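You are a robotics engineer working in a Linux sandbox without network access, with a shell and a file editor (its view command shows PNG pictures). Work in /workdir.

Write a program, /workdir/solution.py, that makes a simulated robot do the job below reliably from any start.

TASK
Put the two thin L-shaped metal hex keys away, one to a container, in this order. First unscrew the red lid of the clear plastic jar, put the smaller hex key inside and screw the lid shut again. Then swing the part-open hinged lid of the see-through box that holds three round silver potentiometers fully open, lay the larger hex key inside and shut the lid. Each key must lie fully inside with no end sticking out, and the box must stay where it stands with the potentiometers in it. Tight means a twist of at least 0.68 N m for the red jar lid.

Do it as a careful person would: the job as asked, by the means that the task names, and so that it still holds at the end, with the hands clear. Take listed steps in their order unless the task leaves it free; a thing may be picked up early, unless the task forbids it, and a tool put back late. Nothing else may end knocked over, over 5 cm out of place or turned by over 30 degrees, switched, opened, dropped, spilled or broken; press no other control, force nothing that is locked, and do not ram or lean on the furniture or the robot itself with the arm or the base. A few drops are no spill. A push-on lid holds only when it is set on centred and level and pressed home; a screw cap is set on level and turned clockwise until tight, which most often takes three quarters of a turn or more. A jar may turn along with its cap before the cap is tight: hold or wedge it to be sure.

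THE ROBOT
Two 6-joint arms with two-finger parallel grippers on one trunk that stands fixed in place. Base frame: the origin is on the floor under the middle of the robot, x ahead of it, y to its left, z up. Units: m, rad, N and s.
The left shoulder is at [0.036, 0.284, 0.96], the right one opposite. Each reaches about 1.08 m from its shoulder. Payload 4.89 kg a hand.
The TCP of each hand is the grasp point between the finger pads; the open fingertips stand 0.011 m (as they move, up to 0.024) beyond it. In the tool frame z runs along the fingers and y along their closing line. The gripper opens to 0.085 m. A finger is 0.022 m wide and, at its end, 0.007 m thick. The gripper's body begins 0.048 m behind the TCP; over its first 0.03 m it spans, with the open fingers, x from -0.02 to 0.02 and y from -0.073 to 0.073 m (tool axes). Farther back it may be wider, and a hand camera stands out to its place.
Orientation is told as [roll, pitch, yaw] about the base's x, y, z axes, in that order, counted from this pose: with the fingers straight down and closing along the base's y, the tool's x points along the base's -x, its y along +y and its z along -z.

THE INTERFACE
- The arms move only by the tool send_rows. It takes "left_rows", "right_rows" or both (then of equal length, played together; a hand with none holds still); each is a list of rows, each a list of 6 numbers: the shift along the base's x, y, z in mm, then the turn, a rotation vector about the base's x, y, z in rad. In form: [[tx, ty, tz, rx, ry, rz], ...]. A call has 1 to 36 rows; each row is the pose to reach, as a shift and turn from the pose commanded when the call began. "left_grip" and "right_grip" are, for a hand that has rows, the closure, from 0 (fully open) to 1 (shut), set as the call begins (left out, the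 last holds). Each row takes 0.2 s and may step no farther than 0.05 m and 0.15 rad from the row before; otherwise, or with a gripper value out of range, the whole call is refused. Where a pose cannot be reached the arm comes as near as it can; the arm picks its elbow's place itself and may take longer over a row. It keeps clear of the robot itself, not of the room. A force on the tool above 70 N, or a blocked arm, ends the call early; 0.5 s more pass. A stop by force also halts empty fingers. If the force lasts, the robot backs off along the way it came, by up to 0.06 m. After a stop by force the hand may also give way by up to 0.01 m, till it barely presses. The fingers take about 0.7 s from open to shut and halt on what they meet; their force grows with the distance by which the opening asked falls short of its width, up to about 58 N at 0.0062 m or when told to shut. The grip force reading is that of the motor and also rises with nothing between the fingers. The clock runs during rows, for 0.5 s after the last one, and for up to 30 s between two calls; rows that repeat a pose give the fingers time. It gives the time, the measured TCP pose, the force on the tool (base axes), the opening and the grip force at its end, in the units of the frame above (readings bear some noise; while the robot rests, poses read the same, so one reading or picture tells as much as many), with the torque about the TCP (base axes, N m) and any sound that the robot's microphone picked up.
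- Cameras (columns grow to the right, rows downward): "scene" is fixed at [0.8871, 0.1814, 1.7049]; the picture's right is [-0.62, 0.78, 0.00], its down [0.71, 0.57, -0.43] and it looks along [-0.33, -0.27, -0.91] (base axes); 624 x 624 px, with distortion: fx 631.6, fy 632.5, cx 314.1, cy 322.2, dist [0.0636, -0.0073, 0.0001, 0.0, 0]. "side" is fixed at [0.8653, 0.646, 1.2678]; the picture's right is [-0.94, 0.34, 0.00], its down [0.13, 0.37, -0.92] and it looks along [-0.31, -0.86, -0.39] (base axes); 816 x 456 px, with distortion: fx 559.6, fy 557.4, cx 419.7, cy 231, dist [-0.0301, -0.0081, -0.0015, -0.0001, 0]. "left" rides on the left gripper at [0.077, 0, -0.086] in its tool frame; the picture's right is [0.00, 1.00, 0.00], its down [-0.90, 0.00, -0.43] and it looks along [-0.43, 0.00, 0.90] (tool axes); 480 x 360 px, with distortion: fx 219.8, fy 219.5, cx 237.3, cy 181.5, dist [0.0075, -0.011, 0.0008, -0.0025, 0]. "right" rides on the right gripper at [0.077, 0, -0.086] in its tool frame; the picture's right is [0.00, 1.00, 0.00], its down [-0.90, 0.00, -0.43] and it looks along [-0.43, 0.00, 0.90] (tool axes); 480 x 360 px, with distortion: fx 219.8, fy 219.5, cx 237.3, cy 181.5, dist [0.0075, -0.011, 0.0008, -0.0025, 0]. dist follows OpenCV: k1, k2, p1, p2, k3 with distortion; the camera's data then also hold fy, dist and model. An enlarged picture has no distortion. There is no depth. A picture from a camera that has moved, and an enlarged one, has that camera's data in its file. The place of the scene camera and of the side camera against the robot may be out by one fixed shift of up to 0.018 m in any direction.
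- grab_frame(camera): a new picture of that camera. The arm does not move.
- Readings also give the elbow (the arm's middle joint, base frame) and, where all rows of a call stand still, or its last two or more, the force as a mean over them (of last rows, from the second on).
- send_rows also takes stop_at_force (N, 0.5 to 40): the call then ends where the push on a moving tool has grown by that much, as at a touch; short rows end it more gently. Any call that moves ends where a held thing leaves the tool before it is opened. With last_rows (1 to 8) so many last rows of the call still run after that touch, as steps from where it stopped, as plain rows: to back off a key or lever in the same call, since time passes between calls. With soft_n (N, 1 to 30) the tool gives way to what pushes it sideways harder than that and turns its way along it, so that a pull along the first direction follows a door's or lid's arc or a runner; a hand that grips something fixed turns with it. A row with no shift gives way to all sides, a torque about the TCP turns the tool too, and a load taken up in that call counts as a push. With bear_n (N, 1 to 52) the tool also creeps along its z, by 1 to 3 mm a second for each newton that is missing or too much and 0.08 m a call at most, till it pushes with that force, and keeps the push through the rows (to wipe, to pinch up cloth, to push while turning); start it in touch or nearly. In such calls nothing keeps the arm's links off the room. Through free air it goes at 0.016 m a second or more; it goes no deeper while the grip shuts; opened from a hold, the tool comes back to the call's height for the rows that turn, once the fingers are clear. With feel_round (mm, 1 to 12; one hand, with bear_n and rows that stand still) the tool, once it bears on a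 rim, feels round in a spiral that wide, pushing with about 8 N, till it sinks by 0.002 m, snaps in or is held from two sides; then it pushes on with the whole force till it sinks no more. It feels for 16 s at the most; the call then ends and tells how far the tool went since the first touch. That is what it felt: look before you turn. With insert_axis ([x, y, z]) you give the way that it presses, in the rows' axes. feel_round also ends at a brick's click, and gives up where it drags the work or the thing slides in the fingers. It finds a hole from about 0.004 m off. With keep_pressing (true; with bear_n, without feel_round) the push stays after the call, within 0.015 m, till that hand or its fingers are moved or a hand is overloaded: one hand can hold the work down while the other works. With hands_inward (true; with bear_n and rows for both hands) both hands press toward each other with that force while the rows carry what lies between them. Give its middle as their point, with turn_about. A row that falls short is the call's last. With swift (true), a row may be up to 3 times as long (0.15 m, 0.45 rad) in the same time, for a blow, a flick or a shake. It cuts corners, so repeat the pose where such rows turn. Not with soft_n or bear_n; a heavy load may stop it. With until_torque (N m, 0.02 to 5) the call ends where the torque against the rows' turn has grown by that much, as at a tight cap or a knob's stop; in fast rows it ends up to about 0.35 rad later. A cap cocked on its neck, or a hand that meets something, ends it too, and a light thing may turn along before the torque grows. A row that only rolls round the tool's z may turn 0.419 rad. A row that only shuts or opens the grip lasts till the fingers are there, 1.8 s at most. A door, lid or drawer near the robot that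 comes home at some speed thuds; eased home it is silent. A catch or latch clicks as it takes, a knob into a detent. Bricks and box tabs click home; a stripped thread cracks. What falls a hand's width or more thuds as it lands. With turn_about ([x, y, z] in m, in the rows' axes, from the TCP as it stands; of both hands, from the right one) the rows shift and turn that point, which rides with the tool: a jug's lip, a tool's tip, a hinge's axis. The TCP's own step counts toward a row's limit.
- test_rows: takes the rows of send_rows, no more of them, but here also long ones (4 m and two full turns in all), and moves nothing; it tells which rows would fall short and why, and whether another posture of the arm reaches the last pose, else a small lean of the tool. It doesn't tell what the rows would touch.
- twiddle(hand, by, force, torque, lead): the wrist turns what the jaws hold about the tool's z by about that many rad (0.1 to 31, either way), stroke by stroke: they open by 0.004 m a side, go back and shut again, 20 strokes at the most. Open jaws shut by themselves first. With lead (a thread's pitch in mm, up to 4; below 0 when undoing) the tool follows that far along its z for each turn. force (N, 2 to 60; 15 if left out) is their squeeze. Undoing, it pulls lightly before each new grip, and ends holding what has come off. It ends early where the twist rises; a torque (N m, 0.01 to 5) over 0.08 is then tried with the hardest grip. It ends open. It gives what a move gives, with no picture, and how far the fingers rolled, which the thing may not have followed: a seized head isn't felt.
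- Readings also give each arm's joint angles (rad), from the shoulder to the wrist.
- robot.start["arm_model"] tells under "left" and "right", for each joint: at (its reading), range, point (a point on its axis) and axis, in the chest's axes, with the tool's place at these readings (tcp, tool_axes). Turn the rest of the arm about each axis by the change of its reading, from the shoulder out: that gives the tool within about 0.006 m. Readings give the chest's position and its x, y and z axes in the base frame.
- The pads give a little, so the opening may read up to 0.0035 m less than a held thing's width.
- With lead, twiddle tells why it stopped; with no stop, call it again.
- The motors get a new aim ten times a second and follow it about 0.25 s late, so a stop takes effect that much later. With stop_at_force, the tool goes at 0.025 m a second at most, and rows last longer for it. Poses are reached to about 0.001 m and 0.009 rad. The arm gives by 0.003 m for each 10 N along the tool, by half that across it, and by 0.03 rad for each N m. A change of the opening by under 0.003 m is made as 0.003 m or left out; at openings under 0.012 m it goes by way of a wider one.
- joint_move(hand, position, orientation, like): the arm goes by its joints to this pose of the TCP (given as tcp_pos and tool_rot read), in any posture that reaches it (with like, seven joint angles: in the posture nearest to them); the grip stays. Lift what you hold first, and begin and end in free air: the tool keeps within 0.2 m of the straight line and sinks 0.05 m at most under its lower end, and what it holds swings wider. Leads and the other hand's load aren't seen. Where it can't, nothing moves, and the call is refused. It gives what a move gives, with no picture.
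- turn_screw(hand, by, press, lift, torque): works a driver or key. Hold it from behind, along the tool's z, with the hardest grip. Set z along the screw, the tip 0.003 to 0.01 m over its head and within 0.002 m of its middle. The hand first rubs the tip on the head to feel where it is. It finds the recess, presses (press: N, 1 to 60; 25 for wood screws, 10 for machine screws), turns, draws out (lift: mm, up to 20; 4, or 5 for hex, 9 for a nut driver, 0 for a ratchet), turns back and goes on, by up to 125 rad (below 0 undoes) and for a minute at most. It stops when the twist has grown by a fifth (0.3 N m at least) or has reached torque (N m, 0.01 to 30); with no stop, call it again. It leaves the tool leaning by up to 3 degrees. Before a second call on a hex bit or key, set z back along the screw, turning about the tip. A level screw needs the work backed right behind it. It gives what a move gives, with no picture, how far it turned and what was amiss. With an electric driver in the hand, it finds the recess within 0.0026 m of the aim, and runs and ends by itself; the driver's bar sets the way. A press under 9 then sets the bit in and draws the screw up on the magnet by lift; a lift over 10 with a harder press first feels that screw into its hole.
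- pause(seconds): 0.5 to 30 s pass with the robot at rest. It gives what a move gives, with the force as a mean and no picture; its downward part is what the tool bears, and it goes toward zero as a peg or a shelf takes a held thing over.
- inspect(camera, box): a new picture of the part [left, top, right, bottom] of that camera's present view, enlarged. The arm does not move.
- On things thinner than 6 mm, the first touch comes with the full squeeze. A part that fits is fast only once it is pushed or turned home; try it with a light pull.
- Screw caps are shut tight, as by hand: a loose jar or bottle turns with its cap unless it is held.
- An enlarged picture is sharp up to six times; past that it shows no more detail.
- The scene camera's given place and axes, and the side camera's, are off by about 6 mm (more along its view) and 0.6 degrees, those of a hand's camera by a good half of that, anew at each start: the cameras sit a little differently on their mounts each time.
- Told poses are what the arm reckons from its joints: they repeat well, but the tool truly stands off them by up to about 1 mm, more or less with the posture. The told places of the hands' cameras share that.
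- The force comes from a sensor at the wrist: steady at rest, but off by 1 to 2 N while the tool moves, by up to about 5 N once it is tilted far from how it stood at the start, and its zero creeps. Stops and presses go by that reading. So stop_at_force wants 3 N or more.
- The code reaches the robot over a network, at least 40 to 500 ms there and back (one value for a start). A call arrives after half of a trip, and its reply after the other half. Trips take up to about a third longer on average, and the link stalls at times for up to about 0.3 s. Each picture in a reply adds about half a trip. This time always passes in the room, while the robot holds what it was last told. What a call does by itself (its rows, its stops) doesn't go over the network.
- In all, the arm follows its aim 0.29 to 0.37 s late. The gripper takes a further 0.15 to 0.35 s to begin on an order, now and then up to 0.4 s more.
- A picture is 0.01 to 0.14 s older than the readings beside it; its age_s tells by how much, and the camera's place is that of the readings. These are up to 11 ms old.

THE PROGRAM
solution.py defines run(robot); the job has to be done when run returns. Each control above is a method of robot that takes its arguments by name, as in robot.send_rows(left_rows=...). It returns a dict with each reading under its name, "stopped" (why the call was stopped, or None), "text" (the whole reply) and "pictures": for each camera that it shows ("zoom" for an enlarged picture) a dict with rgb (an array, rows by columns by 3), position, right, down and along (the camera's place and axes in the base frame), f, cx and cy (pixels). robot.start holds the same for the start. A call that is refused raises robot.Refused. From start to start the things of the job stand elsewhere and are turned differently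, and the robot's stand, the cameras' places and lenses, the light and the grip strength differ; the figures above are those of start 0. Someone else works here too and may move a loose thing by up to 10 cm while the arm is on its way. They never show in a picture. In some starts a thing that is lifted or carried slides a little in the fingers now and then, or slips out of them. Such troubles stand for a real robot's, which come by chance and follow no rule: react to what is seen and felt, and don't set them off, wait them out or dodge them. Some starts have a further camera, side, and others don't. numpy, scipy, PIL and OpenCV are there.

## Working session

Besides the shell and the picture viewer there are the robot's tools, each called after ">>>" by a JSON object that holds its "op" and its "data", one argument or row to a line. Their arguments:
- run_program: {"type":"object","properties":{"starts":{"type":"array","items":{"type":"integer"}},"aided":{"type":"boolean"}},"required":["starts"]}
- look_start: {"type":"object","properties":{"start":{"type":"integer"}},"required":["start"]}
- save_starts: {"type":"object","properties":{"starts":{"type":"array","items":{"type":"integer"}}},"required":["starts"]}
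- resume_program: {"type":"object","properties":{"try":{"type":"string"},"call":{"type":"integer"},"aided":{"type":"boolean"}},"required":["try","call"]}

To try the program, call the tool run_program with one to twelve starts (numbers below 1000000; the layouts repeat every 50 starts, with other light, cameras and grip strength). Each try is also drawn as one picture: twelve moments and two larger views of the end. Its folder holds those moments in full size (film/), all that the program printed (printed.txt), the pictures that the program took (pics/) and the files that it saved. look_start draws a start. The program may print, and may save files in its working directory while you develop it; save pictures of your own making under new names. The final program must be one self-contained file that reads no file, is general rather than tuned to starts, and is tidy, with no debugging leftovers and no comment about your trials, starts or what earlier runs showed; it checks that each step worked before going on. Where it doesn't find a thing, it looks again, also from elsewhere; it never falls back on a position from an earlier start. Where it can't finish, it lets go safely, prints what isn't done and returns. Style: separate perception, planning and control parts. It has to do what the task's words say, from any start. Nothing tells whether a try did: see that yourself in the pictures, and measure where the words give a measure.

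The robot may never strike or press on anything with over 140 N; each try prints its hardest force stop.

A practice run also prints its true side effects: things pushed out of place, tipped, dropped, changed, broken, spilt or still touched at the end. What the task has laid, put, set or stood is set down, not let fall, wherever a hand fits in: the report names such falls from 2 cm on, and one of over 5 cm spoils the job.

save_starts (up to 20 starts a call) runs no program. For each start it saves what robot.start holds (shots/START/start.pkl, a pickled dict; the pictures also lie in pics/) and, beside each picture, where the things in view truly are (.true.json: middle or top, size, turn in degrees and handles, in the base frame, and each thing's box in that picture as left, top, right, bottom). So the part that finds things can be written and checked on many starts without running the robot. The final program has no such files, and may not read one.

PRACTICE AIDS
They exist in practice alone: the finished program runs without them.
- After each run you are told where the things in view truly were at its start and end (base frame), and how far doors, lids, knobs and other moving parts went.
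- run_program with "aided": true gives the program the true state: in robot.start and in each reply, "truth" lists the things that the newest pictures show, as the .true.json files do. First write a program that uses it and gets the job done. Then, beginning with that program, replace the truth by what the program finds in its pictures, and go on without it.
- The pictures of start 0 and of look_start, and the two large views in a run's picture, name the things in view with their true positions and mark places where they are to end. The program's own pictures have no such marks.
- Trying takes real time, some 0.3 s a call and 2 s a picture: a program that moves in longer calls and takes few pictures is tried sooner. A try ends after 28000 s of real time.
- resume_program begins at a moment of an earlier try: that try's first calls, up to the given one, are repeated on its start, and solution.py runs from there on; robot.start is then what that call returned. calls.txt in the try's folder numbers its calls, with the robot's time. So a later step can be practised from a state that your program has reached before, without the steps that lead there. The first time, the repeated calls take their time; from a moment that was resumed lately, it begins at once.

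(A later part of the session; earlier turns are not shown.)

```bash
cd /workdir && cat src/00_header.py src/10_geometry.py src/15_shapes.py src/20_view.py src/21_survey.py
```

```text
"""Puts the small hex key into the screw jar and the large one into the hinged parts box.

Perception turns pictures into places, planning turns places into poses of the hands, control moves
the robot, and the job at the end strings the steps together and checks each of them.
All measures are in m, rad and N, and in the base frame unless told otherwise.
"""
import functools
import itertools
import math
from math import radians
from typing import NamedTuple

import cv2
import numpy as np
from scipy import ndimage, optimize, sparse, spatial, stats
from scipy.spatial.transform import Rotation

# ======================================================================================
# Geometry
# ======================================================================================

UP = np.array([0.0, 0.0, 1.0])
TOOL_DOWN = np.diag([-1.0, 1.0, -1.0])


class Trouble(Exception):
    """A step did not work out; the caller may look again and retry."""


class Missing(Trouble):
    """A thing is not to be seen anywhere."""


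class Pose(NamedTuple):
    """A place p and axes R (as columns). Both may have leading dimensions, to hold many poses."""
    p: np.ndarray
    R: np.ndarray

    def apply(self, points):
        points = np.asarray(points, float)
        if self.p.ndim == 1:
            return points @ self.R.T + self.p
        return points @ self.R.swapaxes(-1, -2) + self.p[..., None, :]

    def local(self, points):
        return (np.asarray(points) - self.p) @ self.R

    def times(self, other):
        return Pose(self.p + (self.R @ other.p[..., None])[..., 0], self.R @ other.R)

    def inverse(self):
        return Pose(-self.R.T @ self.p, self.R.T)

    def shifted(self, by):
        return Pose(self.p + by, self.R)

    def backed(self, distance):
        return Pose(self.p - distance * self.R[..., 2], self.R)

    def pick(self, index):
        return Pose(self.p[index], self.R[index])


def stack(poses):
    return Pose(np.array([pose.p for pose in poses]), np.array([pose.R for pose in poses]))


def turn(vector):
    return cv2.Rodrigues(np.asarray(vector, float))[0]


def turn_vector(R):
    return Rotation.from_matrix(R).as_rotvec()


def about_z(angle):
    return turn([0, 0, angle])


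def heading(angle):
    return np.stack([np.cos(angle), np.sin(angle), np.zeros_like(angle, float)], -1)


def bearing(vector):
    return np.arctan2(vector[..., 1], vector[..., 0])


def wrap(angle):
    return (angle + math.pi) % math.tau - math.pi


def dot(a, b):
    return (a * b).sum(-1)


def length(vector):
    return np.linalg.norm(vector, axis=-1)


def lift(xy, z):
    """Points of the plane, put at height z."""
    xy = np.asarray(xy, float)[..., :2]
    return np.concatenate([xy, np.broadcast_to(z, xy.shape[:-1])[..., None]], -1)


def apart(a, b):
    """Horizontal distance."""
    return length(np.asarray(a)[..., :2] - np.asarray(b)[..., :2])


def circle(centre, radius, count=48):
    return centre + radius * heading(np.arange(count) * math.tau / count)


def along_line(corners, step):
    """Points at most a step apart along a chain of straight pieces."""
    corners = np.asarray(corners, float)
    pieces = [np.linspace(a, b, math.ceil(length(b - a) / step), endpoint=False)
              for a, b in zip(corners[:-1], corners[1:])]
    return np.vstack(pieces + [corners[-1:]])


def between(a, b, step, angle_step=0.1):
    """The poses of the straight way from a (left out) to b."""
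    shift, rotation = b.p - a.p, turn_vector(b.R @ a.R.T)
    count = max(1, math.ceil(max(length(shift) / step, length(rotation) / angle_step)))
    return [Pose(a.p + shift * t, turn(rotation * t) @ a.R) for t in np.arange(1, count + 1) / count]


def hand_axes(yaw, lean=0.0, toward=None):
    """Tool axes: fingers down and turned by yaw, then leant so that they point toward a heading."""
    toward = yaw if toward is None else toward
    return turn(-lean * heading(toward + math.pi / 2)) @ about_z(yaw) @ TOOL_DOWN

# ======================================================================================
# Shapes of the gripper and of the things of the job
# ======================================================================================

FULL_OPENING = 0.085
PAD_HALF_WIDTH, PAD_THICKNESS = 0.011, 0.0068
CAMERA_IN_TOOL = np.array([0.077, 0.0, -0.086])


def fingertip(opening):
    """How far the fingertips stand beyond the TCP."""
    return math.sqrt(0.0575 ** 2 - (opening / 2 - 0.0057) ** 2) - 0.033


def finger_points(opening, side):
    """The skin of one finger with its links, in the tool frame."""
    y, z = opening / 2, fingertip(opening)
    outline = along_line([(y, z - 0.037), (y, z), (y + PAD_THICKNESS, z), (y + PAD_THICKNESS, z - 0.007),
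                          (y + 0.013, z - 0.007), (y + 0.013, z - 0.035), (y + 0.031, z - 0.045),
                          (y + 0.031, z - 0.052), (0.074, -0.06), (0.074, -0.095), (0.037, -0.1)], 0.008)
    half_width = np.interp(z - outline[:, 1], [0.033, 0.043, 0.08], [PAD_HALF_WIDTH, 0.014, 0.02])
    return np.vstack([np.column_stack([share * half_width, side * outline[:, 0], outline[:, 1]])
                      for share in (-1, -0.33, 0.33, 1)])


def hand_points(opening):
    """The skin of the whole hand with its camera, in the tool frame."""
    camera = along_line([(0.037, -0.122), (0.073, -0.117), (0.097, -0.103), (0.088, -0.082), (0.064, -0.096)], 0.012)
    socket = along_line([(-0.03, -0.082), (-0.053, -0.082), (-0.053, -0.119)], 0.012)
    sides = [np.insert(np.vstack([camera, socket]), 1, y, axis=1) for y in (-0.015, 0.0, 0.015)]
    housing = [circle(z * UP, radius, 14) for z, radius in ((-0.048, 0.02), (-0.1, 0.039), (-0.125, 0.039))]
    return np.vstack([finger_points(opening, -1), finger_points(opening, 1), *sides, *housing])


def hand_silhouette(opening):
    """Convex pieces of the hand that hide part of its own camera's picture, in the tool frame."""
    fingers = [finger_points(opening, side) for side in (-1, 1)]
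    tips = [points[points[:, 2] > fingertip(opening) - 0.04] for points in fingers]
    roots = np.vstack([points[points[:, 2] < fingertip(opening) - 0.03] for points in fingers])
    return [np.vstack([part + 0.003 * shift for shift in circle(0 * UP, 1, 4)]) for part in (*tips, roots)]


JAR_RADIUS, JAR_HEIGHT, JAR_FLOOR, NECK_RADIUS = 0.040, 0.086, 0.004, 0.031
RING_RADIUS, RING_HEIGHT = 0.036, 0.069
LID_RADIUS, LID_HEIGHT, SHUT_JAR_HEIGHT = 0.0365, 0.018, 0.089

# The box's frame stands on the bench under its middle; x points to the hinge, y runs along the hinge.
BOX_HALF = np.array([0.031, 0.0525])
BOX_HEIGHT, BOX_WALL = 0.036, 0.002
HINGE = np.array([0.031, 0.0, 0.037])
FLAP_LENGTH, FLAP_TAB, TAB_HALF, FLAP_OPEN = 0.062, 0.006, 0.012, radians(120)
POT_PITCH, POT_OFFSET, POT_RADIUS, POT_HEIGHT = 0.0313, 0.003, 0.012, 0.016
SHAFT_RADIUS, SHAFT_HEIGHT = 0.004, 0.032


class KeySize(NamedTuple):
    name: str
    long: float
    short: float
    thick: float


SMALL_KEY = KeySize('small hex key', 0.0385, 0.0205, 0.003)
LARGE_KEY = KeySize('large hex key', 0.058, 0.0265, 0.004)
KEY_BEND = radians(85)


class Key(NamedTuple):
    """A hex key. Its frame sits in the bend, x along the long arm; the short arm is on that side (+1 or -1) of y."""
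    size: KeySize
    side: int
    pose: Pose

    def skeleton(self, step=0.004):
        """The middle line in the key's own frame, from the long arm's end to the short arm's."""
        return along_line([(self.size.long, 0, 0), (0, 0, 0), self.size.short * heading(self.side * KEY_BEND)], step)

    def line(self):
        return self.pose.apply(self.skeleton())

    @property
    def middle(self):
        return self.line().mean(0)

    def is_like(self, other, tolerance):
        return other.size == self.size and length(other.line() - self.line()).max() < tolerance


class Load(NamedTuple):
    """What a hand carries: its width between the fingers, its skin in the tool frame, and the key if it is one."""
    name: str
    width: float
    points: np.ndarray
    key: Key = None


LID_LOAD = Load('jar lid', 2 * LID_RADIUS, circle(LID_HEIGHT * UP, LID_RADIUS))


class Box(NamedTuple):
    """The parts box, the angle of its hinged lid (the flap) and the feet of the potentiometers in its frame."""
    pose: Pose
    angle: float
    pots: np.ndarray


def flap_point(angle, radius):
    """The point of the flap's middle line at that distance from the hinge, in the box's frame."""
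    return HINGE + radius * np.array([-math.cos(angle), 0.0, math.sin(angle)])

# ======================================================================================
# Perception: cameras
# ======================================================================================

class View:
    """A picture and its camera. The correction is the camera's true pose in its told frame."""

    def __init__(self, camera, picture, correction, hidden_by):
        self.camera, self.rgb = camera, picture['rgb']
        self.told = Pose(np.array(picture['position'], float),
                         np.column_stack([picture['right'], picture['down'], picture['along']]))
        self.correction = correction
        self.focal = np.array([picture['f'], picture.get('fy') or picture['f']])
        self.centre = np.array([picture['cx'], picture['cy']])
        self.distortion = picture.get('dist')
        self.size = np.array(self.rgb.shape[1::-1])
        self.open = np.ones(self.rgb.shape[:2], np.uint8)
        for part in hidden_by:
            outline = cv2.convexHull(self.pixels(self.pose.local(part)).astype(np.int32))
            cv2.fillConvexPoly(self.open, outline, 0)

    @property
    def pose(self):
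        return self.told.times(self.correction)

    def pixels(self, local):
        """Where points of the camera's own frame show in the picture."""
        flat = np.clip(local[..., :2] / np.maximum(local[..., 2:], 1e-3), -1.6, 1.6)
        if self.distortion is not None:
            k1, k2, p1, p2, k3 = self.distortion
            x, y, rr = flat[..., :1], flat[..., 1:], dot(flat, flat)[..., None]
            flat = flat * (1 + rr * (k1 + rr * (k2 + rr * k3)) + 2 * (p1 * y + p2 * x)) + rr * np.array([p2, p1])
        return flat * self.focal + self.centre

    def project(self, points):
        return self.pixels(self.pose.local(points))

    def rays(self, pixels):
        """Directions through pixels, in the base frame."""
        flat = (np.asarray(pixels, float) - self.centre) / self.focal
        for _ in range(4):
            flat = flat + (pixels - self.pixels(lift(flat, 1.0))) / self.focal
        return lift(flat, 1.0) @ self.pose.R.T

    def locate(self, pixels, height):
        """Where the rays through pixels meet a level plane."""
        rays, origin = self.rays(pixels), self.pose.p
        return origin + rays * ((height - origin[2]) / rays[..., 2:])

    def sample(self, points, image=None):
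        """The picture's colours at a table of points, and which of these points it shows."""
        where = self.project(points).astype(np.float32)
        values = cv2.remap(np.float32(self.rgb if image is None else image), where, None, cv2.INTER_LINEAR,
                           borderMode=cv2.BORDER_REPLICATE)
        return values, cv2.remap(self.open, where, None, cv2.INTER_NEAREST) > 0


class Sheet:
    """A level grid of square cells: rows run along x, columns along y."""

    def __init__(self, low, high, cell):
        self.low, self.cell = np.asarray(low, float)[:2], cell
        self.shape = tuple(np.round((np.asarray(high)[:2] - self.low) / cell).astype(int) + 1)

    @classmethod
    def around(cls, centre, reach, cell):
        return cls(centre[:2] - reach, centre[:2] + reach, cell)

    def points(self, height):
        return lift(self.place(np.stack(np.indices(self.shape), -1)), height)

    def place(self, index):
        return self.low + np.asarray(index) * self.cell

    def index(self, points):
        index = np.rint((np.asarray(points)[..., :2] - self.low) / self.cell).astype(int)
        return tuple(np.clip(index[..., axis], 0, self.shape[axis] - 1) for axis in (0, 1))

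# ======================================================================================
# Perception: the bench, and where the cameras truly sit
# ======================================================================================

WORK_AREA = (0.45, -0.6), (1.25, 0.55)


def grain(view, sheet, height):
    """The fine pattern of a level plane as the view shows it, and where it shows it."""
    colours, shown = view.sample(sheet.points(height))
    grey = np.log(colours.mean(-1) + 10)
    shown = cv2.erode(np.uint8(shown), np.ones((7, 7))) > 0
    return np.tanh(40 * (cv2.GaussianBlur(grey, (0, 0), 0.8) - cv2.GaussianBlur(grey, (0, 0), 2.5))) * shown, shown


def guess_bench_height(first, second):
    """The height of the level plane on which two views agree best."""
    sheet = Sheet(*WORK_AREA, 0.004)
    heights = np.arange(0.6, min(first.pose.p[2], second.pose.p[2]) - 0.15, 0.005)
    agreement = [np.mean(np.sign(grain(first, sheet, z)[0] * grain(second, sheet, z)[0])) for z in heights]
    return heights[np.argmax(agreement)]


def peak(scores):
    """The highest place of a table of scores, finer than its cells; None if it lies on the border."""
    row, column = np.unravel_index(scores.argmax(), scores.shape)
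    if not (0 < row < scores.shape[0] - 1 and 0 < column < scores.shape[1] - 1):
        return None
    lines = np.array([scores[row - 1:row + 2, column], scores[row, column - 1:column + 2]])
    return [row, column] + (lines[:, 0] - lines[:, 2]) / (2 * (lines @ [1, -2, 1]) - 1e-9)


def matching_pixels(view, reference, height, search):
    """Pixels of two views that show the same patches of the bench."""
    sheet, half = Sheet(*WORK_AREA, 0.0015), 16
    (pattern, shown), (known, _) = grain(view, sheet, height), grain(reference, sheet, height)
    wide, pairs = half + round(search / sheet.cell), []
    for row, column in itertools.product(*(range(wide, size - wide, 20) for size in sheet.shape)):
        patch = np.s_[row - half:row + half + 1, column - half:column + half + 1]
        if shown[patch].all():
            scores = cv2.matchTemplate(known[row - wide:row + wide + 1, column - wide:column + wide + 1],
                                       pattern[patch], cv2.TM_CCOEFF_NORMED)
            best = peak(scores)
            if best is not None and scores.max() > 0.55 and (scores > scores.max() - 0.15).sum() < 20:
                pairs.append([(row, column), (row, column) + best - (wide - half)])
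    points = lift(sheet.place(np.reshape(pairs, (-1, 2, 2))), height)
    return view.project(points[:, 0]), reference.project(points[:, 1])


def calibrate(views, reference, height):
    """Corrects the cameras so that all views agree on the bench; gives the corrections and its height.

    The unknowns are each camera's shift and turn on its mount, and a small drift of each arm's reckoning.
    """
    cameras = sorted({view.camera for view in views}) + [reference.camera]
    spread = np.repeat([[0.003, 0.006, 0.0007]] * (len(cameras) - 1) + [[0.02, 0.015, 0.0]], 3, axis=1)

    def adopt(values):
        errors = dict(zip(cameras, values[1:].reshape(spread.shape) * spread))
        corrections = {camera: Pose(error[:3], turn(error[3:6])) for camera, error in errors.items()}
        for view in (*views, reference):
            view.correction = corrections[view.camera]
        return corrections, height + 0.01 * values[0], [errors[view.camera][6:] for view in views]

    def gaps(values, matches):
        _, bench, drifts = adopt(values)
        return 1000 * np.vstack([(view.locate(own, bench - drift[2]) + drift - reference.locate(known, bench))[:, :2]
                                 for view, drift, (own, known) in zip(views, drifts, matches)])

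    values = np.zeros(1 + spread.size)
    for search, tolerance in ((0.05, 2.0), (0.009, 0.7)):
        bench = adopt(values)[1]
        matches = [matching_pixels(view, reference, bench, search) for view in views]
        if sum(len(own) for own, _ in matches) < 40:
            raise Trouble('the cameras show too little of the bench in common')
        for _ in range(6):
            weights = 0.5 / np.hypot(1, length(gaps(values, matches)) / tolerance)[:, None]
            values = optimize.least_squares(lambda trial: np.r_[(weights * gaps(trial, matches)).ravel(), trial[1:]],
                                            values, method='lm').x
    return adopt(values)[:2]
```

```bash
cd /workdir && cat src/22_ground.py src/23_keys.py src/24_jar.py src/25_box.py src/26_sights.py
```

```text
def disc(radius):
    reach = math.ceil(radius)
    return np.uint8(np.hypot(*np.ogrid[-reach:reach + 1, -reach:reach + 1]) <= radius + 0.3)


class Stereo:
    """The surface that two views taken side by side along y show, by its parallax against the bench."""

    def __init__(self, pair, height):
        first, second = sorted(pair, key=lambda view: view.pose.p[1])
        self.eye, self.height = first.pose.p, height
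        self.sheet = Sheet(np.array(WORK_AREA[0]) - (0, 0.35), np.array(WORK_AREA[1]) + 0.3, 0.002)
        self.plane, pictures, masks = self.sheet.points(height), [], []
        for view in (first, second):
            colours, shown = view.sample(self.plane, cv2.GaussianBlur(np.float32(view.rgb), (0, 0), 0.6))
            shown = cv2.morphologyEx(np.uint8(shown), cv2.MORPH_OPEN, disc(20))
            pictures.append(np.uint8(15.9 * np.sqrt(colours)) * shown[..., None])
            masks.append(cv2.erode(shown, disc(4)) > 0)
        matcher = cv2.StereoSGBM_create(minDisparity=-6, numDisparities=48, blockSize=5, P1=600, P2=2400,
                                        disp12MaxDiff=1, uniquenessRatio=10, speckleWindowSize=60, speckleRange=1,
                                        mode=cv2.STEREO_SGBM_MODE_HH)
        parallax = cv2.medianBlur(matcher.compute(*pictures), 5) / 16 * self.sheet.cell
        partner = self.sheet.index(self.plane - parallax[..., None] * (0, 1, 0))
        self.valid = (parallax > -6 * self.sheet.cell) & masks[0] & masks[1][partner]
        share = parallax / (second.pose.p[1] - self.eye[1] + parallax)
        self.points = self.plane + (self.eye - self.plane) * share[..., None]

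    def sees_through(self, points):
        """Which points hang in what this pair shows to be free air."""
        surface = cv2.dilate(np.where(self.valid, self.points[..., 2], np.inf), disc(3))
        behind = self.eye + (points - self.eye) * (self.height - self.eye[2]) / (points[:, 2:] - self.eye[2])
        return surface[self.sheet.index(behind)] < points[:, 2] - 0.025


class Ground:
    """The bench: its height, where it is bare, and how high the things that are no part of the job stand on it."""

    def __init__(self, pairs, height):
        self.height, self.sheet = height, Sheet(*WORK_AREA, 0.004)
        stereos = [Stereo(pair, height) for pair in pairs]
        points = np.vstack([stereo.points[stereo.valid] for stereo in stereos])
        backdrop = np.vstack([stereo.plane[stereo.valid] for stereo in stereos])
        inside = ((points[:, :2] > WORK_AREA[0]) & (points[:, :2] < WORK_AREA[1])).all(1)
        level = self._density(points[inside & (abs(points[:, 2] - height) < 0.006)])
        patches = ndimage.label(cv2.morphologyEx(np.uint8(level > 1.5), cv2.MORPH_OPEN, disc(4)))[0]
        self.bare = patches == 1 + np.bincount(patches[patches > 0] - 1, minlength=1).argmax()
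        if self.bare.sum() * self.sheet.cell ** 2 < 0.05:
            raise Trouble('no bench to be seen')
        front = self.sheet.place(np.column_stack([self.bare.argmax(0), range(self.sheet.shape[1])]))[self.bare.any(0)]
        self._front_edge = stats.siegelslopes(*front.T)
        points = points[inside & (points[:, 2] > height + 0.012) & (self.inset(backdrop) > 0.01)]
        points = points[~np.any([stereo.sees_through(points) for stereo in stereos], 0)]
        self.tops = np.zeros(self.sheet.shape, np.float32)
        np.maximum.at(self.tops, self.sheet.index(points), points[:, 2])
        self.tops = cv2.morphologyEx(self.tops * (self._density(points) > 1), cv2.MORPH_CLOSE, disc(2))
        self._drop_specks()

    def _density(self, points):
        counts = np.zeros(self.sheet.shape)
        np.add.at(counts, self.sheet.index(points), 1)
        return ndimage.uniform_filter(counts, 3)

    def inset(self, points):
        """How far points lie behind the bench's front edge."""
        return points[..., 0] - np.polyval(self._front_edge, points[..., 1])

    def strike(self, centre, radius):
        """Takes a thing of the job off the map, as it has a model of its own."""
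        self.tops[apart(self.sheet.points(0), centre) < radius] = 0
        self._drop_specks()

    def _drop_specks(self):
        patches = ndimage.label(self.tops > 0)[0]
        self.tops[np.bincount(patches.ravel())[patches] < 25] = 0

    def clutter(self, margin):
        return cv2.dilate(self.tops, disc(margin / self.sheet.cell))
# ======================================================================================
# Perception: the hex keys
# ======================================================================================

def stroke(image, *pieces):
    """For every cell the weighted sum of the image's means along pieces (weight, offset, offset) next to it."""
    reach = math.ceil(max(length(end) for _, *ends in pieces for end in ends))
    padded = cv2.copyMakeBorder(image, reach, reach, reach, reach, cv2.BORDER_CONSTANT)
    total = np.zeros_like(image)
    for weight, start, end in pieces:
        spots = np.rint(np.linspace(start[:2], end[:2], min(8, 1 + round(length(end - start))))).astype(int) + reach
        for row, column in spots:
            cv2.scaleAdd(padded[row:row + len(image), column:column + image.shape[1]], weight / len(spots), total, total)
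    return total


def key_scores(view, sheet, height, angles):
    """For each size, side and angle (in degrees): how well a key with its bend in each cell fits the picture.

    A key is made of thin straight bars that stand out from a ground which is alike on both of their sides.
    """
    colours, shown = view.sample(sheet.points(height))
    usual = np.log(cv2.medianBlur(np.uint8(colours), 2 * round(0.008 / sheet.cell) + 1) + np.float32(20))
    colours = np.log(colours + 20)
    contrast, smooth = (colours - usual)[..., 0] * shown, cv2.GaussianBlur(colours, (0, 0), 0.001 / sheet.cell)

    @functools.cache
    def bars(degrees):
        along, across = (heading(radians(angle)) / sheet.cell for angle in (degrees, degrees + 90))
        lines = abs(stroke(contrast, (1, -0.002 * along, 0.002 * along)))
        core = stroke(lines, (1, -0.0018 * across, 0.0018 * across))
        flanks = stroke(lines, (0.5, 0.0045 * across, 0.0065 * across), (0.5, -0.0045 * across, -0.0065 * across))
        step = abs(stroke(smooth, (1, 0.006 * across, 0.007 * across), (-1, -0.006 * across, -0.007 * across)))
        return np.clip((core - flanks) / (core + 0.15), 0, 1) / (1 + (step.sum(-1) / 0.9) ** 4)

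    def arm(degrees, reach):
        way, evidence = heading(radians(degrees)) / sheet.cell, bars(degrees % 180)
        inner = stroke(evidence, (1, 0.005 * way, 0.6 * reach * way), (-0.5, -0.005 * way, -0.011 * way))
        outer = stroke(evidence, (1, 0.6 * reach * way, (reach - 0.001) * way),
                       (-0.5, (reach + 0.001) * way, (reach + 0.007) * way))
        return both(inner, outer)

    def both(first, second):
        return (first + second) / 4 + np.minimum(first, second) / 2

    for size, degrees in itertools.product((SMALL_KEY, LARGE_KEY), angles):
        long = arm(degrees, size.long)
        for side in (1, -1):
            short = arm(degrees + side * round(math.degrees(KEY_BEND)), size.short)
            yield (size, side, degrees), both(long, short) * (size.long / SMALL_KEY.long) ** 0.35


def find_keys(view, sheet, height, allowed=True, angles=range(0, 360, 5), least=0.2):
    """(score, key) for all that looks like a key lying level at that height, the best first."""
    best, which, kinds = np.zeros(sheet.shape, np.float32), np.zeros(sheet.shape, int), []
    for kind, scores in key_scores(view, sheet, height, angles):
        which[scores > best], best = len(kinds), np.maximum(best, scores)
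        kinds.append(kind)
    best, found = best * allowed, []
    peaks = np.argwhere((best > least) & (best == ndimage.maximum_filter(best, round(0.008 / sheet.cell))))
    for index in sorted(map(tuple, peaks), key=lambda index: -best[index]):
        size, side, degrees = kinds[which[index]]
        key = Key(size, side, Pose(lift(sheet.place(index), height), about_z(radians(degrees))))
        if all(np.mean(spatial.distance.cdist(key.line(), other.line()).min(1) < 0.004) < 0.2 for _, other in found):
            found.append((best[index], key))
    return found
# ======================================================================================
# Perception: the jar and its lid
# ======================================================================================

def redness(colours):
    """From 0 for wood, orange and grey to 1 for red and pink."""
    red, green, blue = np.moveaxis(colours, -1, 0)
    return np.clip(((red - green - 1.5 * np.maximum(green - blue, 0)) / (red + 30) - 0.06) / 0.14, 0, 1)


def around(image, radius):
    """For every cell the image's mean on a circle about it."""
    return stroke(image, *((1 / 24, spot, spot) for spot in circle(0 * UP, radius, 24)))


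def find_red_round(view, sheet, height, filled):
    """(score, centre) for the best match to the lid (filled) or to the ring under the open jar's neck."""
    colours, shown = view.sample(sheet.points(height))
    red = redness(colours) * shown
    middle = around(red, RING_RADIUS / 2 / sheet.cell)
    scores = (around(cv2.dilate(red, disc(0.002 / sheet.cell)), (RING_RADIUS - 0.002) / sheet.cell)
              - around(red, (RING_RADIUS + 0.005) / sheet.cell) - (1 - middle if filled else middle))
    scores = cv2.GaussianBlur(scores, (0, 0), 0.001 / sheet.cell)
    return scores.max(), lift(sheet.place(np.unravel_index(scores.argmax(), scores.shape)), height)


def fit_red_edge(view, centre):
    """The exact centre and the radius of the outer edge of the lid or ring; the sides that show are left out."""
    ways, radii = circle(0 * UP, 1, 90), RING_RADIUS + np.arange(-0.007, 0.007, 0.0002)
    for _ in range(2):
        colours, shown = view.sample(centre + radii[:, None] * ways[:, None])
        shade = ndimage.gaussian_filter1d((colours[..., 0] - colours[..., 1]) / (colours[..., 0] + 30), 1.5, order=1)
        edge = shade.argmin(1)
        good = shown.all(1) & (redness(colours).max(1) > 0.5) & (ways @ (view.pose.p - centre) < RING_RADIUS - 0.003)
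        if good.sum() < 30:
            return None
        points = (centre + radii[edge, None] * ways)[good]
        fit = optimize.least_squares(lambda values: apart(points, values) - values[2], [*centre[:2], RING_RADIUS],
                                     loss='cauchy', f_scale=0.0004, x_scale=0.001)
        centre = lift(fit.x, centre[2])
    return (centre, fit.x[2]) if np.median(abs(fit.fun)) < 0.0006 else None


def still_there(view, top):
    """Does the view show the red edge of the lid or ring about that place? None if it is too much hidden to tell."""
    radii = RING_RADIUS + np.linspace(-0.005, 0.002, 8)
    colours, shown = view.sample(top + radii[:, None] * circle(0 * UP, 1)[:, None])
    shown = shown.all(1)
    return None if shown.mean() < 0.4 else bool(np.mean(redness(colours)[shown].max(1) > 0.5) > 0.75)
# ======================================================================================
# Perception: the parts box
# ======================================================================================

def pot_scores(view, sheet, bench):
    """For every cell: does the round edge of a potentiometer's top run about it?"""
    colours, shown = view.sample(sheet.points(bench + POT_HEIGHT))
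    logs = cv2.GaussianBlur(np.log(colours + 20), (0, 0), 0.0005 / sheet.cell)
    slopes = np.stack(np.gradient(logs, axis=(0, 1)), -1) * (0.001 / sheet.cell * shown[..., None, None])
    scores = 0
    for way in circle(0 * UP, 1, 24):
        outward, sideways = (abs(slopes @ np.float32(axis[:2])).max(-1) for axis in (way, np.cross(way, UP)))
        spot = way * POT_RADIUS / sheet.cell
        scores += stroke((outward - sideways) / (outward + sideways + 0.04), (1 / 24, spot, spot))
    return scores


def find_pot_row(view, sheet, bench):
    """(score, pose) for the best row of three potentiometers; it runs along the pose's y."""
    scores = cv2.dilate(pot_scores(view, sheet, bench), disc(0.0012 / sheet.cell))
    best = -np.inf, None
    for yaw in np.radians(np.arange(-90, 90, 3)):
        step = heading(yaw + math.pi / 2) * POT_PITCH / sheet.cell
        three = np.array([scores, stroke(scores, (1, step, step)), stroke(scores, (1, -step, -step))])
        row = (three.min(0) + three.mean(0)) / 2
        if row.max() > best[0]:
            best = row.max(), Pose(lift(sheet.place(np.unravel_index(row.argmax(), row.shape)), bench), about_z(yaw))
    return best


def box_faces(angle):
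    """(tint, corners in the box's frame) of its floor, the two skins of its walls, its flap and the flap's tab."""
    faces = []
    for inset in (0.0, BOX_WALL):
        floor = lift((BOX_HALF - inset) * np.array([(-1, -1), (1, -1), (1, 1), (-1, 1)]), inset)
        faces += [(0.25, floor)] + [(0.5, np.vstack([ends, lift(ends[::-1], BOX_HEIGHT)]))
                                    for ends in np.stack([floor, np.roll(floor, 1, 0)], 1)]
    for near, far, half in ((0, FLAP_LENGTH, BOX_HALF[1]), (FLAP_LENGTH - 0.002, FLAP_LENGTH + FLAP_TAB, TAB_HALF)):
        faces.append((1.0, np.array([flap_point(angle, radius) + (0, side * half, 0)
                                     for radius, side in ((near, -1), (near, 1), (far, 1), (far, -1))])))
    return faces


class Tint:
    """The faint green that each layer of the box's plastic adds to a picture."""
    SURROUND, BORDER = (71, 71), (35, 35)

    def __init__(self, view, ground):
        self.view, self.scale = view, 200 / view.size.min()
        backdrop = view.locate(np.stack(np.indices(view.open.shape)[::-1], -1), ground.height + 0.01)
        usable = np.float32((view.open > 0) & (view.rgb.max(-1) < 250) & (view.rgb.min(-1) > 20)
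                            & (ground.clutter(0.004)[ground.sheet.index(backdrop)] == 0))
        colours, self.weight = (cv2.resize(image, None, fx=self.scale, fy=self.scale, interpolation=cv2.INTER_AREA)
                                for image in (np.float32(view.rgb), usable))
        green = np.log(colours + 5) @ np.float32([-0.59, 1, -0.41])
        green -= np.median(green)
        self.weight = self.weight ** 4 / (1 + ((green - 0.02) / 0.05) ** 8)
        self.detail = self._detail(green)

    def _detail(self, image):
        usual = cv2.blur(image * self.weight, self.SURROUND) / (cv2.blur(self.weight, self.SURROUND) + 1e-3)
        return (image - usual) * self.weight

    def likeness(self, pose, angle):
        """How well a box that stands so explains the picture, up to 1."""
        layers = np.zeros(self.weight.shape, np.float32)
        for tint, face in box_faces(angle):
            corners = np.int32(16 * ((self.view.project(pose.apply(face)) + 0.5) * self.scale - 0.5))
            layers += cv2.fillConvexPoly(np.zeros(layers.shape, np.uint8), corners, 255 * tint, cv2.LINE_AA, 4)
        near = cv2.blur(layers, self.BORDER) > 1
        model, seen = self._detail(layers)[near], self.detail[near]
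        return float(model @ seen / (length(model) * length(seen) + 1e-9))


def fit_box(view, row, ground):
    """(likeness, box) out of a close view and the pose of its row of potentiometers."""
    tint = Tint(view, ground)

    def placed(values):
        """Shift in mm, turn and flap angle in degrees."""
        return row.times(Pose(lift(values / 1000, 0.0), about_z(radians(values[2])))), radians(values[3])

    def misfit(values):
        return -tint.likeness(*placed(values))

    places = [(-1000 * POT_OFFSET, 0, 0), (1000 * POT_OFFSET, 0, 180)]
    for _ in range(2):
        guess = min((np.r_[place, angle] for place in places for angle in np.arange(0, 125, 2.5)), key=misfit)
        simplex = guess + np.vstack([np.zeros(4), np.diag([1.5, 1.5, 1.5, 3])])
        fit = optimize.minimize(misfit, guess, method='Nelder-Mead',
                                options={'initial_simplex': simplex, 'xatol': 0.1, 'fatol': 1e-3})
        places = [fit.x[:3]]
    pose, angle = placed(fit.x)
    pots = pose.local(row.apply(np.outer([-1, 0, 1], [0, POT_PITCH, 0])))
    return -fit.fun, Box(pose, np.clip(angle, 0, FLAP_OPEN), pots)
# ======================================================================================
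# Perception: what to look for
#
# A sight spots its thing roughly in a wide view, as a list of (score, place on the bench), and
# measures it in a close view, which gives None if it isn't there.
# ======================================================================================

class Round(NamedTuple):
    """The top of the lid (filled), or the ring of the open jar."""
    centre: np.ndarray
    filled: bool


class RoundSight(NamedTuple):
    name: str
    forms: tuple
    reach, distance = 0.065, 0.13

    @property
    def height(self):
        return np.mean([height for height, _ in self.forms])

    def spot(self, view, sheet, layout):
        bench = layout.ground.height
        found = [find_red_round(view, sheet, bench + height, filled) for height, filled in self.forms]
        return [(score, lift(centre, bench)) for score, centre in found if score > 0.3]

    def measure(self, view, place, layout):
        for height, filled in self.forms:
            score, centre = find_red_round(view, Sheet.around(place, self.reach, 0.001), place[2] + height, filled)
            edge = fit_red_edge(view, centre) if score > 0.4 else None
            if edge is not None:
                scale = (LID_RADIUS if filled else RING_RADIUS) / edge[1]
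                by_size = view.pose.p + scale * (edge[0] - view.pose.p)
                if abs(by_size[2] - centre[2]) < 0.02:
                    return Round(by_size if filled and by_size[2] > centre[2] + 0.006 else edge[0], filled)
        return None


class BoxSight:
    name, height, reach, distance = 'parts box', 0.03, 0.11, 0.13

    def spot(self, view, sheet, layout):
        score, row = find_pot_row(view, sheet, layout.ground.height)
        return [(score, row.p)] if score > 0.15 else []

    def measure(self, view, place, layout):
        score, row = find_pot_row(view, Sheet.around(place, 0.06, 0.0005), place[2])
        likeness, box = fit_box(view, row, layout.ground) if score > 0.25 else (0, None)
        return box if likeness > 0.3 else None


class KeySight(NamedTuple):
    size: KeySize
    height, reach, distance = 0.002, 0.06, 0.12

    @property
    def name(self):
        return self.size.name

    def _keys(self, view, sheet, layout, **options):
        """(score, key) for what lies on the bench, or on the loose lid, the best first."""
        def lying_on(floor):
            level = floor + self.size.thick / 2
            return find_keys(view, sheet, level, layout.open_bench(sheet.points(level)), **options)

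        def over_lid(key):
            return apart(view.locate(view.project(key.middle), layout.lid[2]), layout.lid) < LID_RADIUS

        found = lying_on(layout.ground.height)
        if layout.lid is not None and not layout.jar_covered and apart(sheet.points(0), layout.lid).min() < LID_RADIUS:
            found = ([(score, key) for score, key in found if not over_lid(key)]
                     + [(score, key) for score, key in lying_on(layout.lid[2]) if over_lid(key)])
        return sorted(found, key=lambda pair: -pair[0])

    def spot(self, view, sheet, layout):
        return [(score - 0.15 * (key.size != self.size), lift(key.middle, layout.ground.height))
                for score, key in self._keys(view, sheet, layout, least=0.25)]

    def measure(self, view, place, layout):
        found = [key for _, key in self._keys(view, Sheet.around(place, self.reach, 0.0006), layout, least=0.3)
                 if key.size == self.size and apart(key.middle, place) < self.reach - 0.035]
        if not found:
            return None
        degrees = round(math.degrees(bearing(found[0].pose.R[:, 0])))
        finer = self._keys(view, Sheet.around(found[0].middle, self.reach, 0.0005), layout,
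                           angles=range(degrees - 4, degrees + 5))
        return next((key for _, key in finer if key.is_like(found[0], 0.005)), found[0])


JAR = RoundSight('jar', ((SHUT_JAR_HEIGHT, True), (RING_HEIGHT, False)))
LOOSE_LID = RoundSight('jar lid', ((LID_HEIGHT, True),))
BOX = BoxSight()


def changed_area(before, after, pose, half):
    """How much of a level rectangle about the pose looks different in two views taken from the same place."""
    sheet = Sheet(-half, half, 0.0005)
    old, new = (np.log(cv2.GaussianBlur(view.sample(pose.apply(sheet.points(0.0)))[0].mean(-1), (0, 0), 0.8) + 20)
                for view in (before, after))
    new, slack = new - np.median(new - old), disc(0.0012 / sheet.cell)
    return (np.maximum(cv2.erode(old, slack) - new, new - cv2.dilate(old, slack)) > 0.1).sum() * sheet.cell ** 2
```

```bash
cd /workdir && cat src/30_chain.py src/31_routes.py src/32_layout.py
```

```text
# ======================================================================================
# Planning: reach, clearance and routes
# ======================================================================================

class Chain:
    """Kinematics of one arm in closed form.

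    Its angles are pan, three pitches, wrist swing and roll. The wrist is either in its usual posture
    or flipped, which keeps it high when the fingers point sideways.
    """
    LEAST_BEND, MOST_SWING, MOST_ROLL = 0.17, 1.25, 3.03

    def __init__(self, model, chest):
        real = [index for index, axis in enumerate(model['axis']) if length(axis) > 0]
        points, axes = np.array(model['point'])[real] + chest, np.array(model['axis'])[real]
        tool = Pose(np.array(model['tcp']) + chest, np.array(model['tool_axes']).T)
        self.base = points[0]
        self.upper, self.fore = (length(np.cross(points[i + 1] - points[i], axes[1])) for i in (1, 2))
        self.offset = dot(points[4] - points[0], axes[1])
        self.link = abs(dot(points[5] - points[4], axes[4]))
        self.hand = length(np.cross(tool.p - points[4], axes[4]))
        self._real, self._readings, self._angles = real, np.array(model['at']), self.solve(tool)[0]
        self._signs = np.sign(dot(axes, [UP, *[axes[1]] * 3, heading(self._angles[0]), tool.R[:, 2]]))

    def solve(self, pose, flipped=False):
        """The angles for a pose, and how far they stay within their limits."""
        fingers = pose.R[..., 2]
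        wrist = pose.p - self.hand * fingers - self.base
        pan = bearing(wrist) - np.arcsin(np.clip(self.offset / apart(wrist, 0 * UP), -1, 1))
        ahead, aside = heading(pan), heading(pan + math.pi / 2)
        link = np.cross(fingers, aside) * (-1 if flipped else 1)
        link /= length(link)[..., None]
        out, high = dot(wrist - self.link * link, ahead), (wrist - self.link * link)[..., 2]
        bend = np.arccos(np.clip((out ** 2 + high ** 2 - self.upper ** 2 - self.fore ** 2)
                                 / (2 * self.upper * self.fore), -1, 1))
        pitch = np.arctan2(out, high) - np.arctan2(self.fore * np.sin(bend), self.upper + self.fore * np.cos(bend))
        nod = np.arctan2(dot(link, ahead), link[..., 2]) % math.tau - pitch - bend
        swing = np.arcsin(dot(fingers, aside))
        roll = np.arctan2(-dot(pose.R[..., 0], np.cross(fingers, link)), -dot(pose.R[..., 0], link))
        angles = np.stack([pan, pitch, bend, nod, math.pi - swing if flipped else swing, roll], -1)
        return angles, np.min([bend - self.LEAST_BEND, self.MOST_SWING - abs(swing), self.MOST_ROLL - abs(roll)], 0)

    def place(self, angles):
        """The tool's poses for rows of angles, and the centres of balls that cover the arm."""
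        pan, pitch, bend, nod, swing, roll = (angles[..., [i]] for i in range(6))
        ahead, aside = heading(pan[..., 0]), heading(pan[..., 0] + math.pi / 2)
        upper, fore, link = (np.sin(a) * ahead + np.cos(a) * UP for a in (pitch, pitch + bend, pitch + bend + nod))
        fingers = np.cos(swing) * np.cross(aside, link) + np.sin(swing) * aside
        x_axis = -np.cos(roll) * link - np.sin(roll) * np.cross(fingers, link)
        elbow = self.base + self.upper * upper
        fore_end = elbow + self.fore * fore
        wrist = fore_end + self.offset * aside + self.link * link
        balls = [elbow + share * self.fore * fore for share in (0, 0.25, 0.5, 0.75, 1)]
        balls += [fore_end + share * self.offset * aside for share in (0.5, 1)]
        balls += [wrist + share * self.link * link for share in (-1.3, -0.5)]
        balls += [wrist + depth * fingers for depth in (-0.03, 0.02, 0.07)]
        tool = Pose(wrist + self.hand * fingers, np.stack([x_axis, np.cross(fingers, x_axis), fingers], -1))
        return tool, np.stack(balls, -2)

    def readings(self, angles):
        """The robot's own joint readings for these angles."""
        readings = self._readings.copy()
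        readings[self._real] += self._signs * (angles - self._angles)
        readings[-2:] = wrap(readings[-2:])
        return readings

class Relief:
    """How high things stand on the bench: the surveyed clutter, and posts (x, y, top, radius) for all else."""
    CELL = 0.001

    def __init__(self, ground, posts):
        self.ground, self.posts = ground, posts[np.argsort(posts[:, 2])]
        self.sheet = Sheet(*WORK_AREA, self.CELL)
        self._widened = {}

    def _heights(self, margin):
        if margin not in self._widened:
            heights = np.zeros(self.sheet.shape, np.float32)
            for x, y, top, radius in self.posts:
                row, column = (np.array([x, y]) - self.sheet.low) / self.CELL
                cv2.circle(heights, (round(8 * column), round(8 * row)), round(8 * (radius + margin) / self.CELL),
                           float(top), cv2.FILLED, shift=3)
            self._widened[margin] = heights, self.ground.clutter(margin)
        return self._widened[margin]

    def room(self, points, margin):
        """How far each set of points may sink before it comes within the margin of a thing."""
        posts, clutter = self._heights(margin)
        tops = np.maximum(posts[self.sheet.index(points)], clutter[self.ground.sheet.index(points)])
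        return (points[..., 2] - tops).min(-1) - margin


ARM_RADIUS = 0.06
ARM_SKIN = np.vstack([circle(0 * UP, ARM_RADIUS, 8), circle(-0.7 * ARM_RADIUS * UP, 0.7 * ARM_RADIUS, 6)])
MARGINS = (0.003, 0.008, 0.016)
HOVER, TOP_LEVEL = 0.025, 0.24

# Where a hand is to work its joints keep this far from their limits; on the way there they may use it up.
RESERVE = 0.13

# What hangs high over the sides of the bench is not surveyed, so there the arms keep under this height.
HEADROOM, MIDDLE_HALF_WIDTH = 0.55, 0.3


def post_rows(points, radius):
    points = np.reshape(points, (-1, 3))
    return np.column_stack([points, np.full(len(points), radius)])


def arm_balls(arm):
    return arm.chain.place(arm.chain.solve(arm.pose, arm.flipped)[0])[1]


def arm_posts(arm):
    return np.vstack([post_rows(arm.pose.apply(hand_points(arm.opening)), 0.005),
                      post_rows(arm_balls(arm) + ARM_RADIUS * UP, ARM_RADIUS)])


def arm_silhouette(arm):
    """Convex pieces that cover the arm from its elbow on."""
    balls = arm_balls(arm)[:, None] + 1.25 * ARM_SKIN
    return [arm.pose.apply(1.1 * hand_points(arm.opening)), *np.hstack([balls[:-1], balls[1:]])]


def margin_of(arm, relief, poses, skin, flipped=False, reserve=RESERVE):
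    """For each pose the widest of the margins that hand and arm keep there; 0 if none or out of reach."""
    angles, slack = arm.chain.solve(poses, flipped)
    limbs = arm.chain.place(angles)[1][..., None, :] + ARM_SKIN
    limbs = limbs.reshape(*limbs.shape[:-3], -1, 3)
    over_bench = limbs[..., 2] - relief.ground.height
    at_the_side = (abs(limbs[..., 1]) > MIDDLE_HALF_WIDTH) & (relief.ground.inset(limbs) > -0.05)
    reachable = (slack > reserve) & ((over_bench > MARGINS[-1]) & ~(at_the_side & (over_bench > HEADROOM))).all(-1)
    points = np.concatenate([poses.apply(skin), limbs], -2)
    return reachable * np.max([margin * (relief.room(points, margin) > 0) for margin in MARGINS], 0)


def at_level(arm, pose, level):
    """The pose brought to a level, and drawn toward the shoulder as far as the reach demands."""
    inward = heading(bearing(arm.chain.base - pose.p))
    for pull in np.arange(0, 0.3, 0.02):
        via = Pose(lift(pose.p + pull * inward, level), pose.R)
        if arm.chain.solve(via, arm.flipped)[1] > RESERVE:
            break
    return via


def sweep(arm, *corners):
    """Closely spaced poses from the present one through the corners, as the joints would go but at even heights."""
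    corners = stack([arm.pose, *corners])
    way = along_line(np.column_stack([arm.chain.solve(corners, arm.flipped)[0], corners.p[:, 2]]), 0.012)
    places, axes = arm.chain.place(way[:, :-1])[0]
    return Pose(lift(places, way[:, -1]), axes)


def plan_route(arm, relief, goal):
    """The rows of a free way for the empty hand; unless the goal is near, it leads well above all."""
    bench, start, skin = relief.ground.height, arm.pose, hand_points(arm.opening)
    rises = (0.0, 0.1, 0.14, 0.18, TOP_LEVEL)[0 if apart(start.p, goal.p) < 0.1 else 2:]
    for margin, rise in itertools.product(MARGINS[::-1], rises):
        vias = [at_level(arm, end, np.clip(end.p[2], bench + rise, bench + TOP_LEVEL)) for end in (start, goal)]
        poses = sweep(arm, *vias, goal)
        from_start, from_goal = length(poses.p - start.p), length(poses.p - goal.p)
        needed = np.where(np.minimum(from_start, from_goal) < 0.025, MARGINS[0], margin) * (from_start > 0.01)
        above_bench = poses.apply(skin)[..., 2].min(-1) - bench > needed - 0.002
        if (above_bench & (margin_of(arm, relief, poses, skin, arm.flipped, 0.0) >= needed)).all():
            return thinned(poses, 0.04)
    raise Trouble(f'no free way for the {arm.side} arm to {goal.p.round(3)}')


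def cheapest_path(places, costs, step):
    """The way from the first of the places to the second, by steps that cost their length times their ends' costs."""
    near, far = spatial.KDTree(places).query_pairs(step, output_type='ndarray').T
    tolls = (length(places[near] - places[far]) + 1e-6) * (costs[near] + costs[far])
    _, before = sparse.csgraph.dijkstra(sparse.coo_array((tolls, (near, far)), shape=(len(places),) * 2),
                                        directed=False, indices=1, return_predecessors=True)
    path = [0]
    while before[path[-1]] >= 0:
        path.append(before[path[-1]])
    return places[path] if path[-1] == 1 else None


def plan_carry(arm, relief, goal):
    """The rows of a way that keeps a load low and off the bench's edge, so that it comes to no harm if it slips out."""
    ground, start, turns = relief.ground, arm.pose, sweep(arm, goal).R
    skin = np.vstack([hand_points(arm.opening), arm.load.points])
    ends = np.array([start.p[:2], goal.p[:2] + 1e-5])

    def lowest_poses(places):
        """The hand as low as it may go at each place, turned as far as its way has come, and the cost of being there."""
        share = apart(places, ends[0]) / (apart(places, ends[0]) + apart(places, ends[1]))
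        axes = turns[np.rint((1 - np.cos(math.pi * share)) / 2 * (len(turns) - 1)).astype(int)]
        points = Pose(lift(places, 0.0), axes).apply(skin)
        floor = ground.height + 0.02 - points[..., 2].min(-1)
        heights = np.array([np.maximum(floor, -relief.room(points, margin)) for margin in MARGINS])
        free = [margin_of(arm, relief, Pose(lift(places, z), axes), skin[:0], reserve=0.0) > 0 for z in heights]
        costs = np.where(free, 100 * (heights - floor) + 0.015 / np.array(MARGINS)[:, None], np.inf)
        return (Pose(lift(places, np.choose(costs.argmin(0), heights)), axes),
                costs.min(0) + 12 * np.exp(-ground.inset(places) / 0.03))

    grid = Sheet(ends.min(0) - 0.14, ends.max(0) + 0.14, 0.01).points(0.0).reshape(-1, 3)[:, :2]
    places = np.vstack([ends, grid[ground.inset(grid) > 0]])
    path = cheapest_path(places, lowest_poses(places)[1], 0.015)
    if path is None:
        raise Trouble(f'no free way for the {arm.side} hand and its load to {goal.p.round(3)}')
    poses = lowest_poses(along_line(path, length(np.diff(path, axis=0)).sum() / 300))[0]
    way, heights = np.r_[0, np.cumsum(apart(poses.p[1:], poses.p[:-1]))], poses.p[:, 2]
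    heights[[0, -1]] = np.maximum(heights[[0, -1]], [start.p[2], goal.p[2]])
    poses.p[:, 2] = (heights - 2 * abs(way - way[:, None])).max(1)
    up, down = between(start, poses.pick(0), 0.002), between(poses.pick(-1), goal, 0.002)
    return thinned(stack([start, *up, *map(poses.pick, range(len(way))), *down]), 0.014)


def thinned(poses, step, angle_step=0.11):
    """Rows out of closely spaced poses; they start and end gently."""
    turns = Rotation.from_matrix(poses.R[1:] @ poses.R[:-1].swapaxes(1, 2)).magnitude()
    spent = np.cumsum(np.r_[0, np.maximum(length(np.diff(poses.p, axis=0)) / step, turns / angle_step)])
    marks = np.linspace(0, spent[-1], math.ceil(spent[-1] / 0.9) + 2)
    marks = np.r_[marks[1] / 3, marks[1:-1], marks[-1] - marks[1] / 3, marks[-1]]
    return [poses.pick(min(index, len(spent) - 1)) for index in np.searchsorted(spent, marks)]


def plan_vantage(arm, relief, target, distance, aside):
    """(cost, pose) from which the hand's camera sees the target freely, turned aside by about that angle."""
    outward = bearing(target - arm.chain.base)
    options = list(itertools.product(np.radians(np.arange(-180, 180, 20)), np.radians([0, 12, 24, 36]), (0, 0.04)))
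    poses = stack([Pose(target, hand_axes(outward + aside + swing, lean, outward)).times(
        Pose(np.array([-0.06, 0.0, -distance - farther]), np.eye(3))) for swing, lean, farther in options])
    eye = poses.apply(CAMERA_IN_TOOL[None])
    sight = eye + np.linspace(0, 0.75, 30)[:, None] * (target - eye)
    cost = abs(np.array(options)) @ [0.5, 2.0, 8.0] + 2.0 * (relief.room(sight, MARGINS[1]) < 0)
    skin = np.vstack([hand_points(opening) for opening in (arm.opening, FULL_OPENING / 2, FULL_OPENING)])
    cost[margin_of(arm, relief, poses, skin) < MARGINS[-1]] = np.inf
    return cost.min(), poses.pick(cost.argmin())


def park_pose(arm):
    return Pose(np.array([0.45, math.copysign(0.45, arm.chain.base[1]), arm.chain.base[2] + 0.24]), hand_axes(0.0))


def survey_poses(arm):
    """Two pairs of poses for stereo views of the arm's half of the bench, and a lower one between them."""
    sign, level = np.sign(arm.chain.base[1]), park_pose(arm).p[2]
    stations = ((0.7, 0.04, 0, 0, 0), (0.7, -0.04, 0, 0, 0), (0.74, 0, -0.08, 90, 0),
                (0.74, -0.04, 0.05, 155, 35), (0.74, 0.04, 0.05, 155, 35))
    return [Pose(np.array([x, sign * (0.15 + aside) - 0.05, level + rise]),
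                 hand_axes(-sign * radians(yaw), radians(lean), 0.0)) for x, aside, rise, yaw, lean in stations]
class Layout:
    """Where the things of the job stand, as last seen: the jar's foot, the top of its lid, the box and the keys."""

    def __init__(self, ground):
        self.ground = ground
        self.jar, self.lid, self.box, self.keys = None, None, None, {}

    @property
    def jar_covered(self):
        return self.lid is not None and self.lid[2] > self.ground.height + JAR_HEIGHT

    @property
    def jar_top(self):
        """The middle of the red edge that shows: the lid's, or else the ring's."""
        return self.lid if self.jar_covered else self.jar + RING_HEIGHT * UP

    def open_bench(self, points):
        """Which points lie on the bench, outside the containers and the clutter."""
        free = (self.ground.inset(points) > -0.005) & (self.ground.tops[self.ground.sheet.index(points)] == 0)
        if self.jar is not None:
            free &= apart(points, self.jar) > JAR_RADIUS
        if self.box is not None:
            free &= (abs(self.box.pose.local(points)[..., :2]) > BOX_HALF).any(-1)
        return free

    def _jar_posts(self):
        wall = (JAR_RADIUS - NECK_RADIUS) / 2
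        return post_rows(circle(self.jar + JAR_HEIGHT * UP, NECK_RADIUS + wall, 90), wall)

    def _box_posts(self, flap):
        pose, angle, pots = self.box
        corners = (BOX_HALF - BOX_WALL / 2) * np.array([(-1, -1), (1, -1), (1, 1), (-1, 1), (-1, -1)])
        posts = [post_rows(pose.apply(along_line(lift(corners, BOX_HEIGHT), 0.002)), BOX_WALL / 2),
                 post_rows(pose.apply(pots + POT_HEIGHT * UP), POT_RADIUS),
                 post_rows(pose.apply(pots + SHAFT_HEIGHT * UP), SHAFT_RADIUS)]
        for radius in np.arange(0, FLAP_LENGTH + FLAP_TAB, 0.003) if flap else ():
            half = np.array([0, BOX_HALF[1] if radius < FLAP_LENGTH + 0.002 else TAB_HALF, 0])
            middle = flap_point(angle, radius) + 0.002 * UP
            posts.append(post_rows(pose.apply(along_line([middle - half, middle + half], 0.003)), 0.002))
        return np.vstack(posts)

    def posts(self, without=()):
        """Posts for all known things but those named: 'jar', 'lid', 'flap' or a key's size."""
        posts = [np.zeros((0, 4))]
        if self.jar is not None and 'jar' not in without:
            posts.append(self._jar_posts())
        if self.lid is not None and ('jar' if self.jar_covered else 'lid') not in without:
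            posts.append(post_rows(self.lid, LID_RADIUS))
        if self.box is not None:
            posts.append(self._box_posts('flap' not in without))
        posts += [post_rows(key.line() + size.thick / 2 * UP, size.thick / 2)
                  for size, key in self.keys.items() if size not in without]
        return np.vstack(posts)

    def relief(self, without=(), arms=()):
        return Relief(self.ground, np.vstack([self.posts(without)] + [arm_posts(arm) for arm in arms]))


def free_spots(relief, near, clearance):
    """Places on the bare bench with that much room about them: those with more room and near by come first."""
    ground = relief.ground
    spots = ground.sheet.points(ground.height)
    free = ground.bare & (ground.inset(spots) > 0) & (relief.room(spots[..., None, :], MARGINS[0]) > 0)
    room = ndimage.distance_transform_edt(free)[::3, ::3] * ground.sheet.cell
    spots, room = spots[::3, ::3][room > clearance], room[room > clearance]
    return spots[np.argsort(apart(spots, near) - 3 * np.minimum(room, clearance + 0.035))]
```

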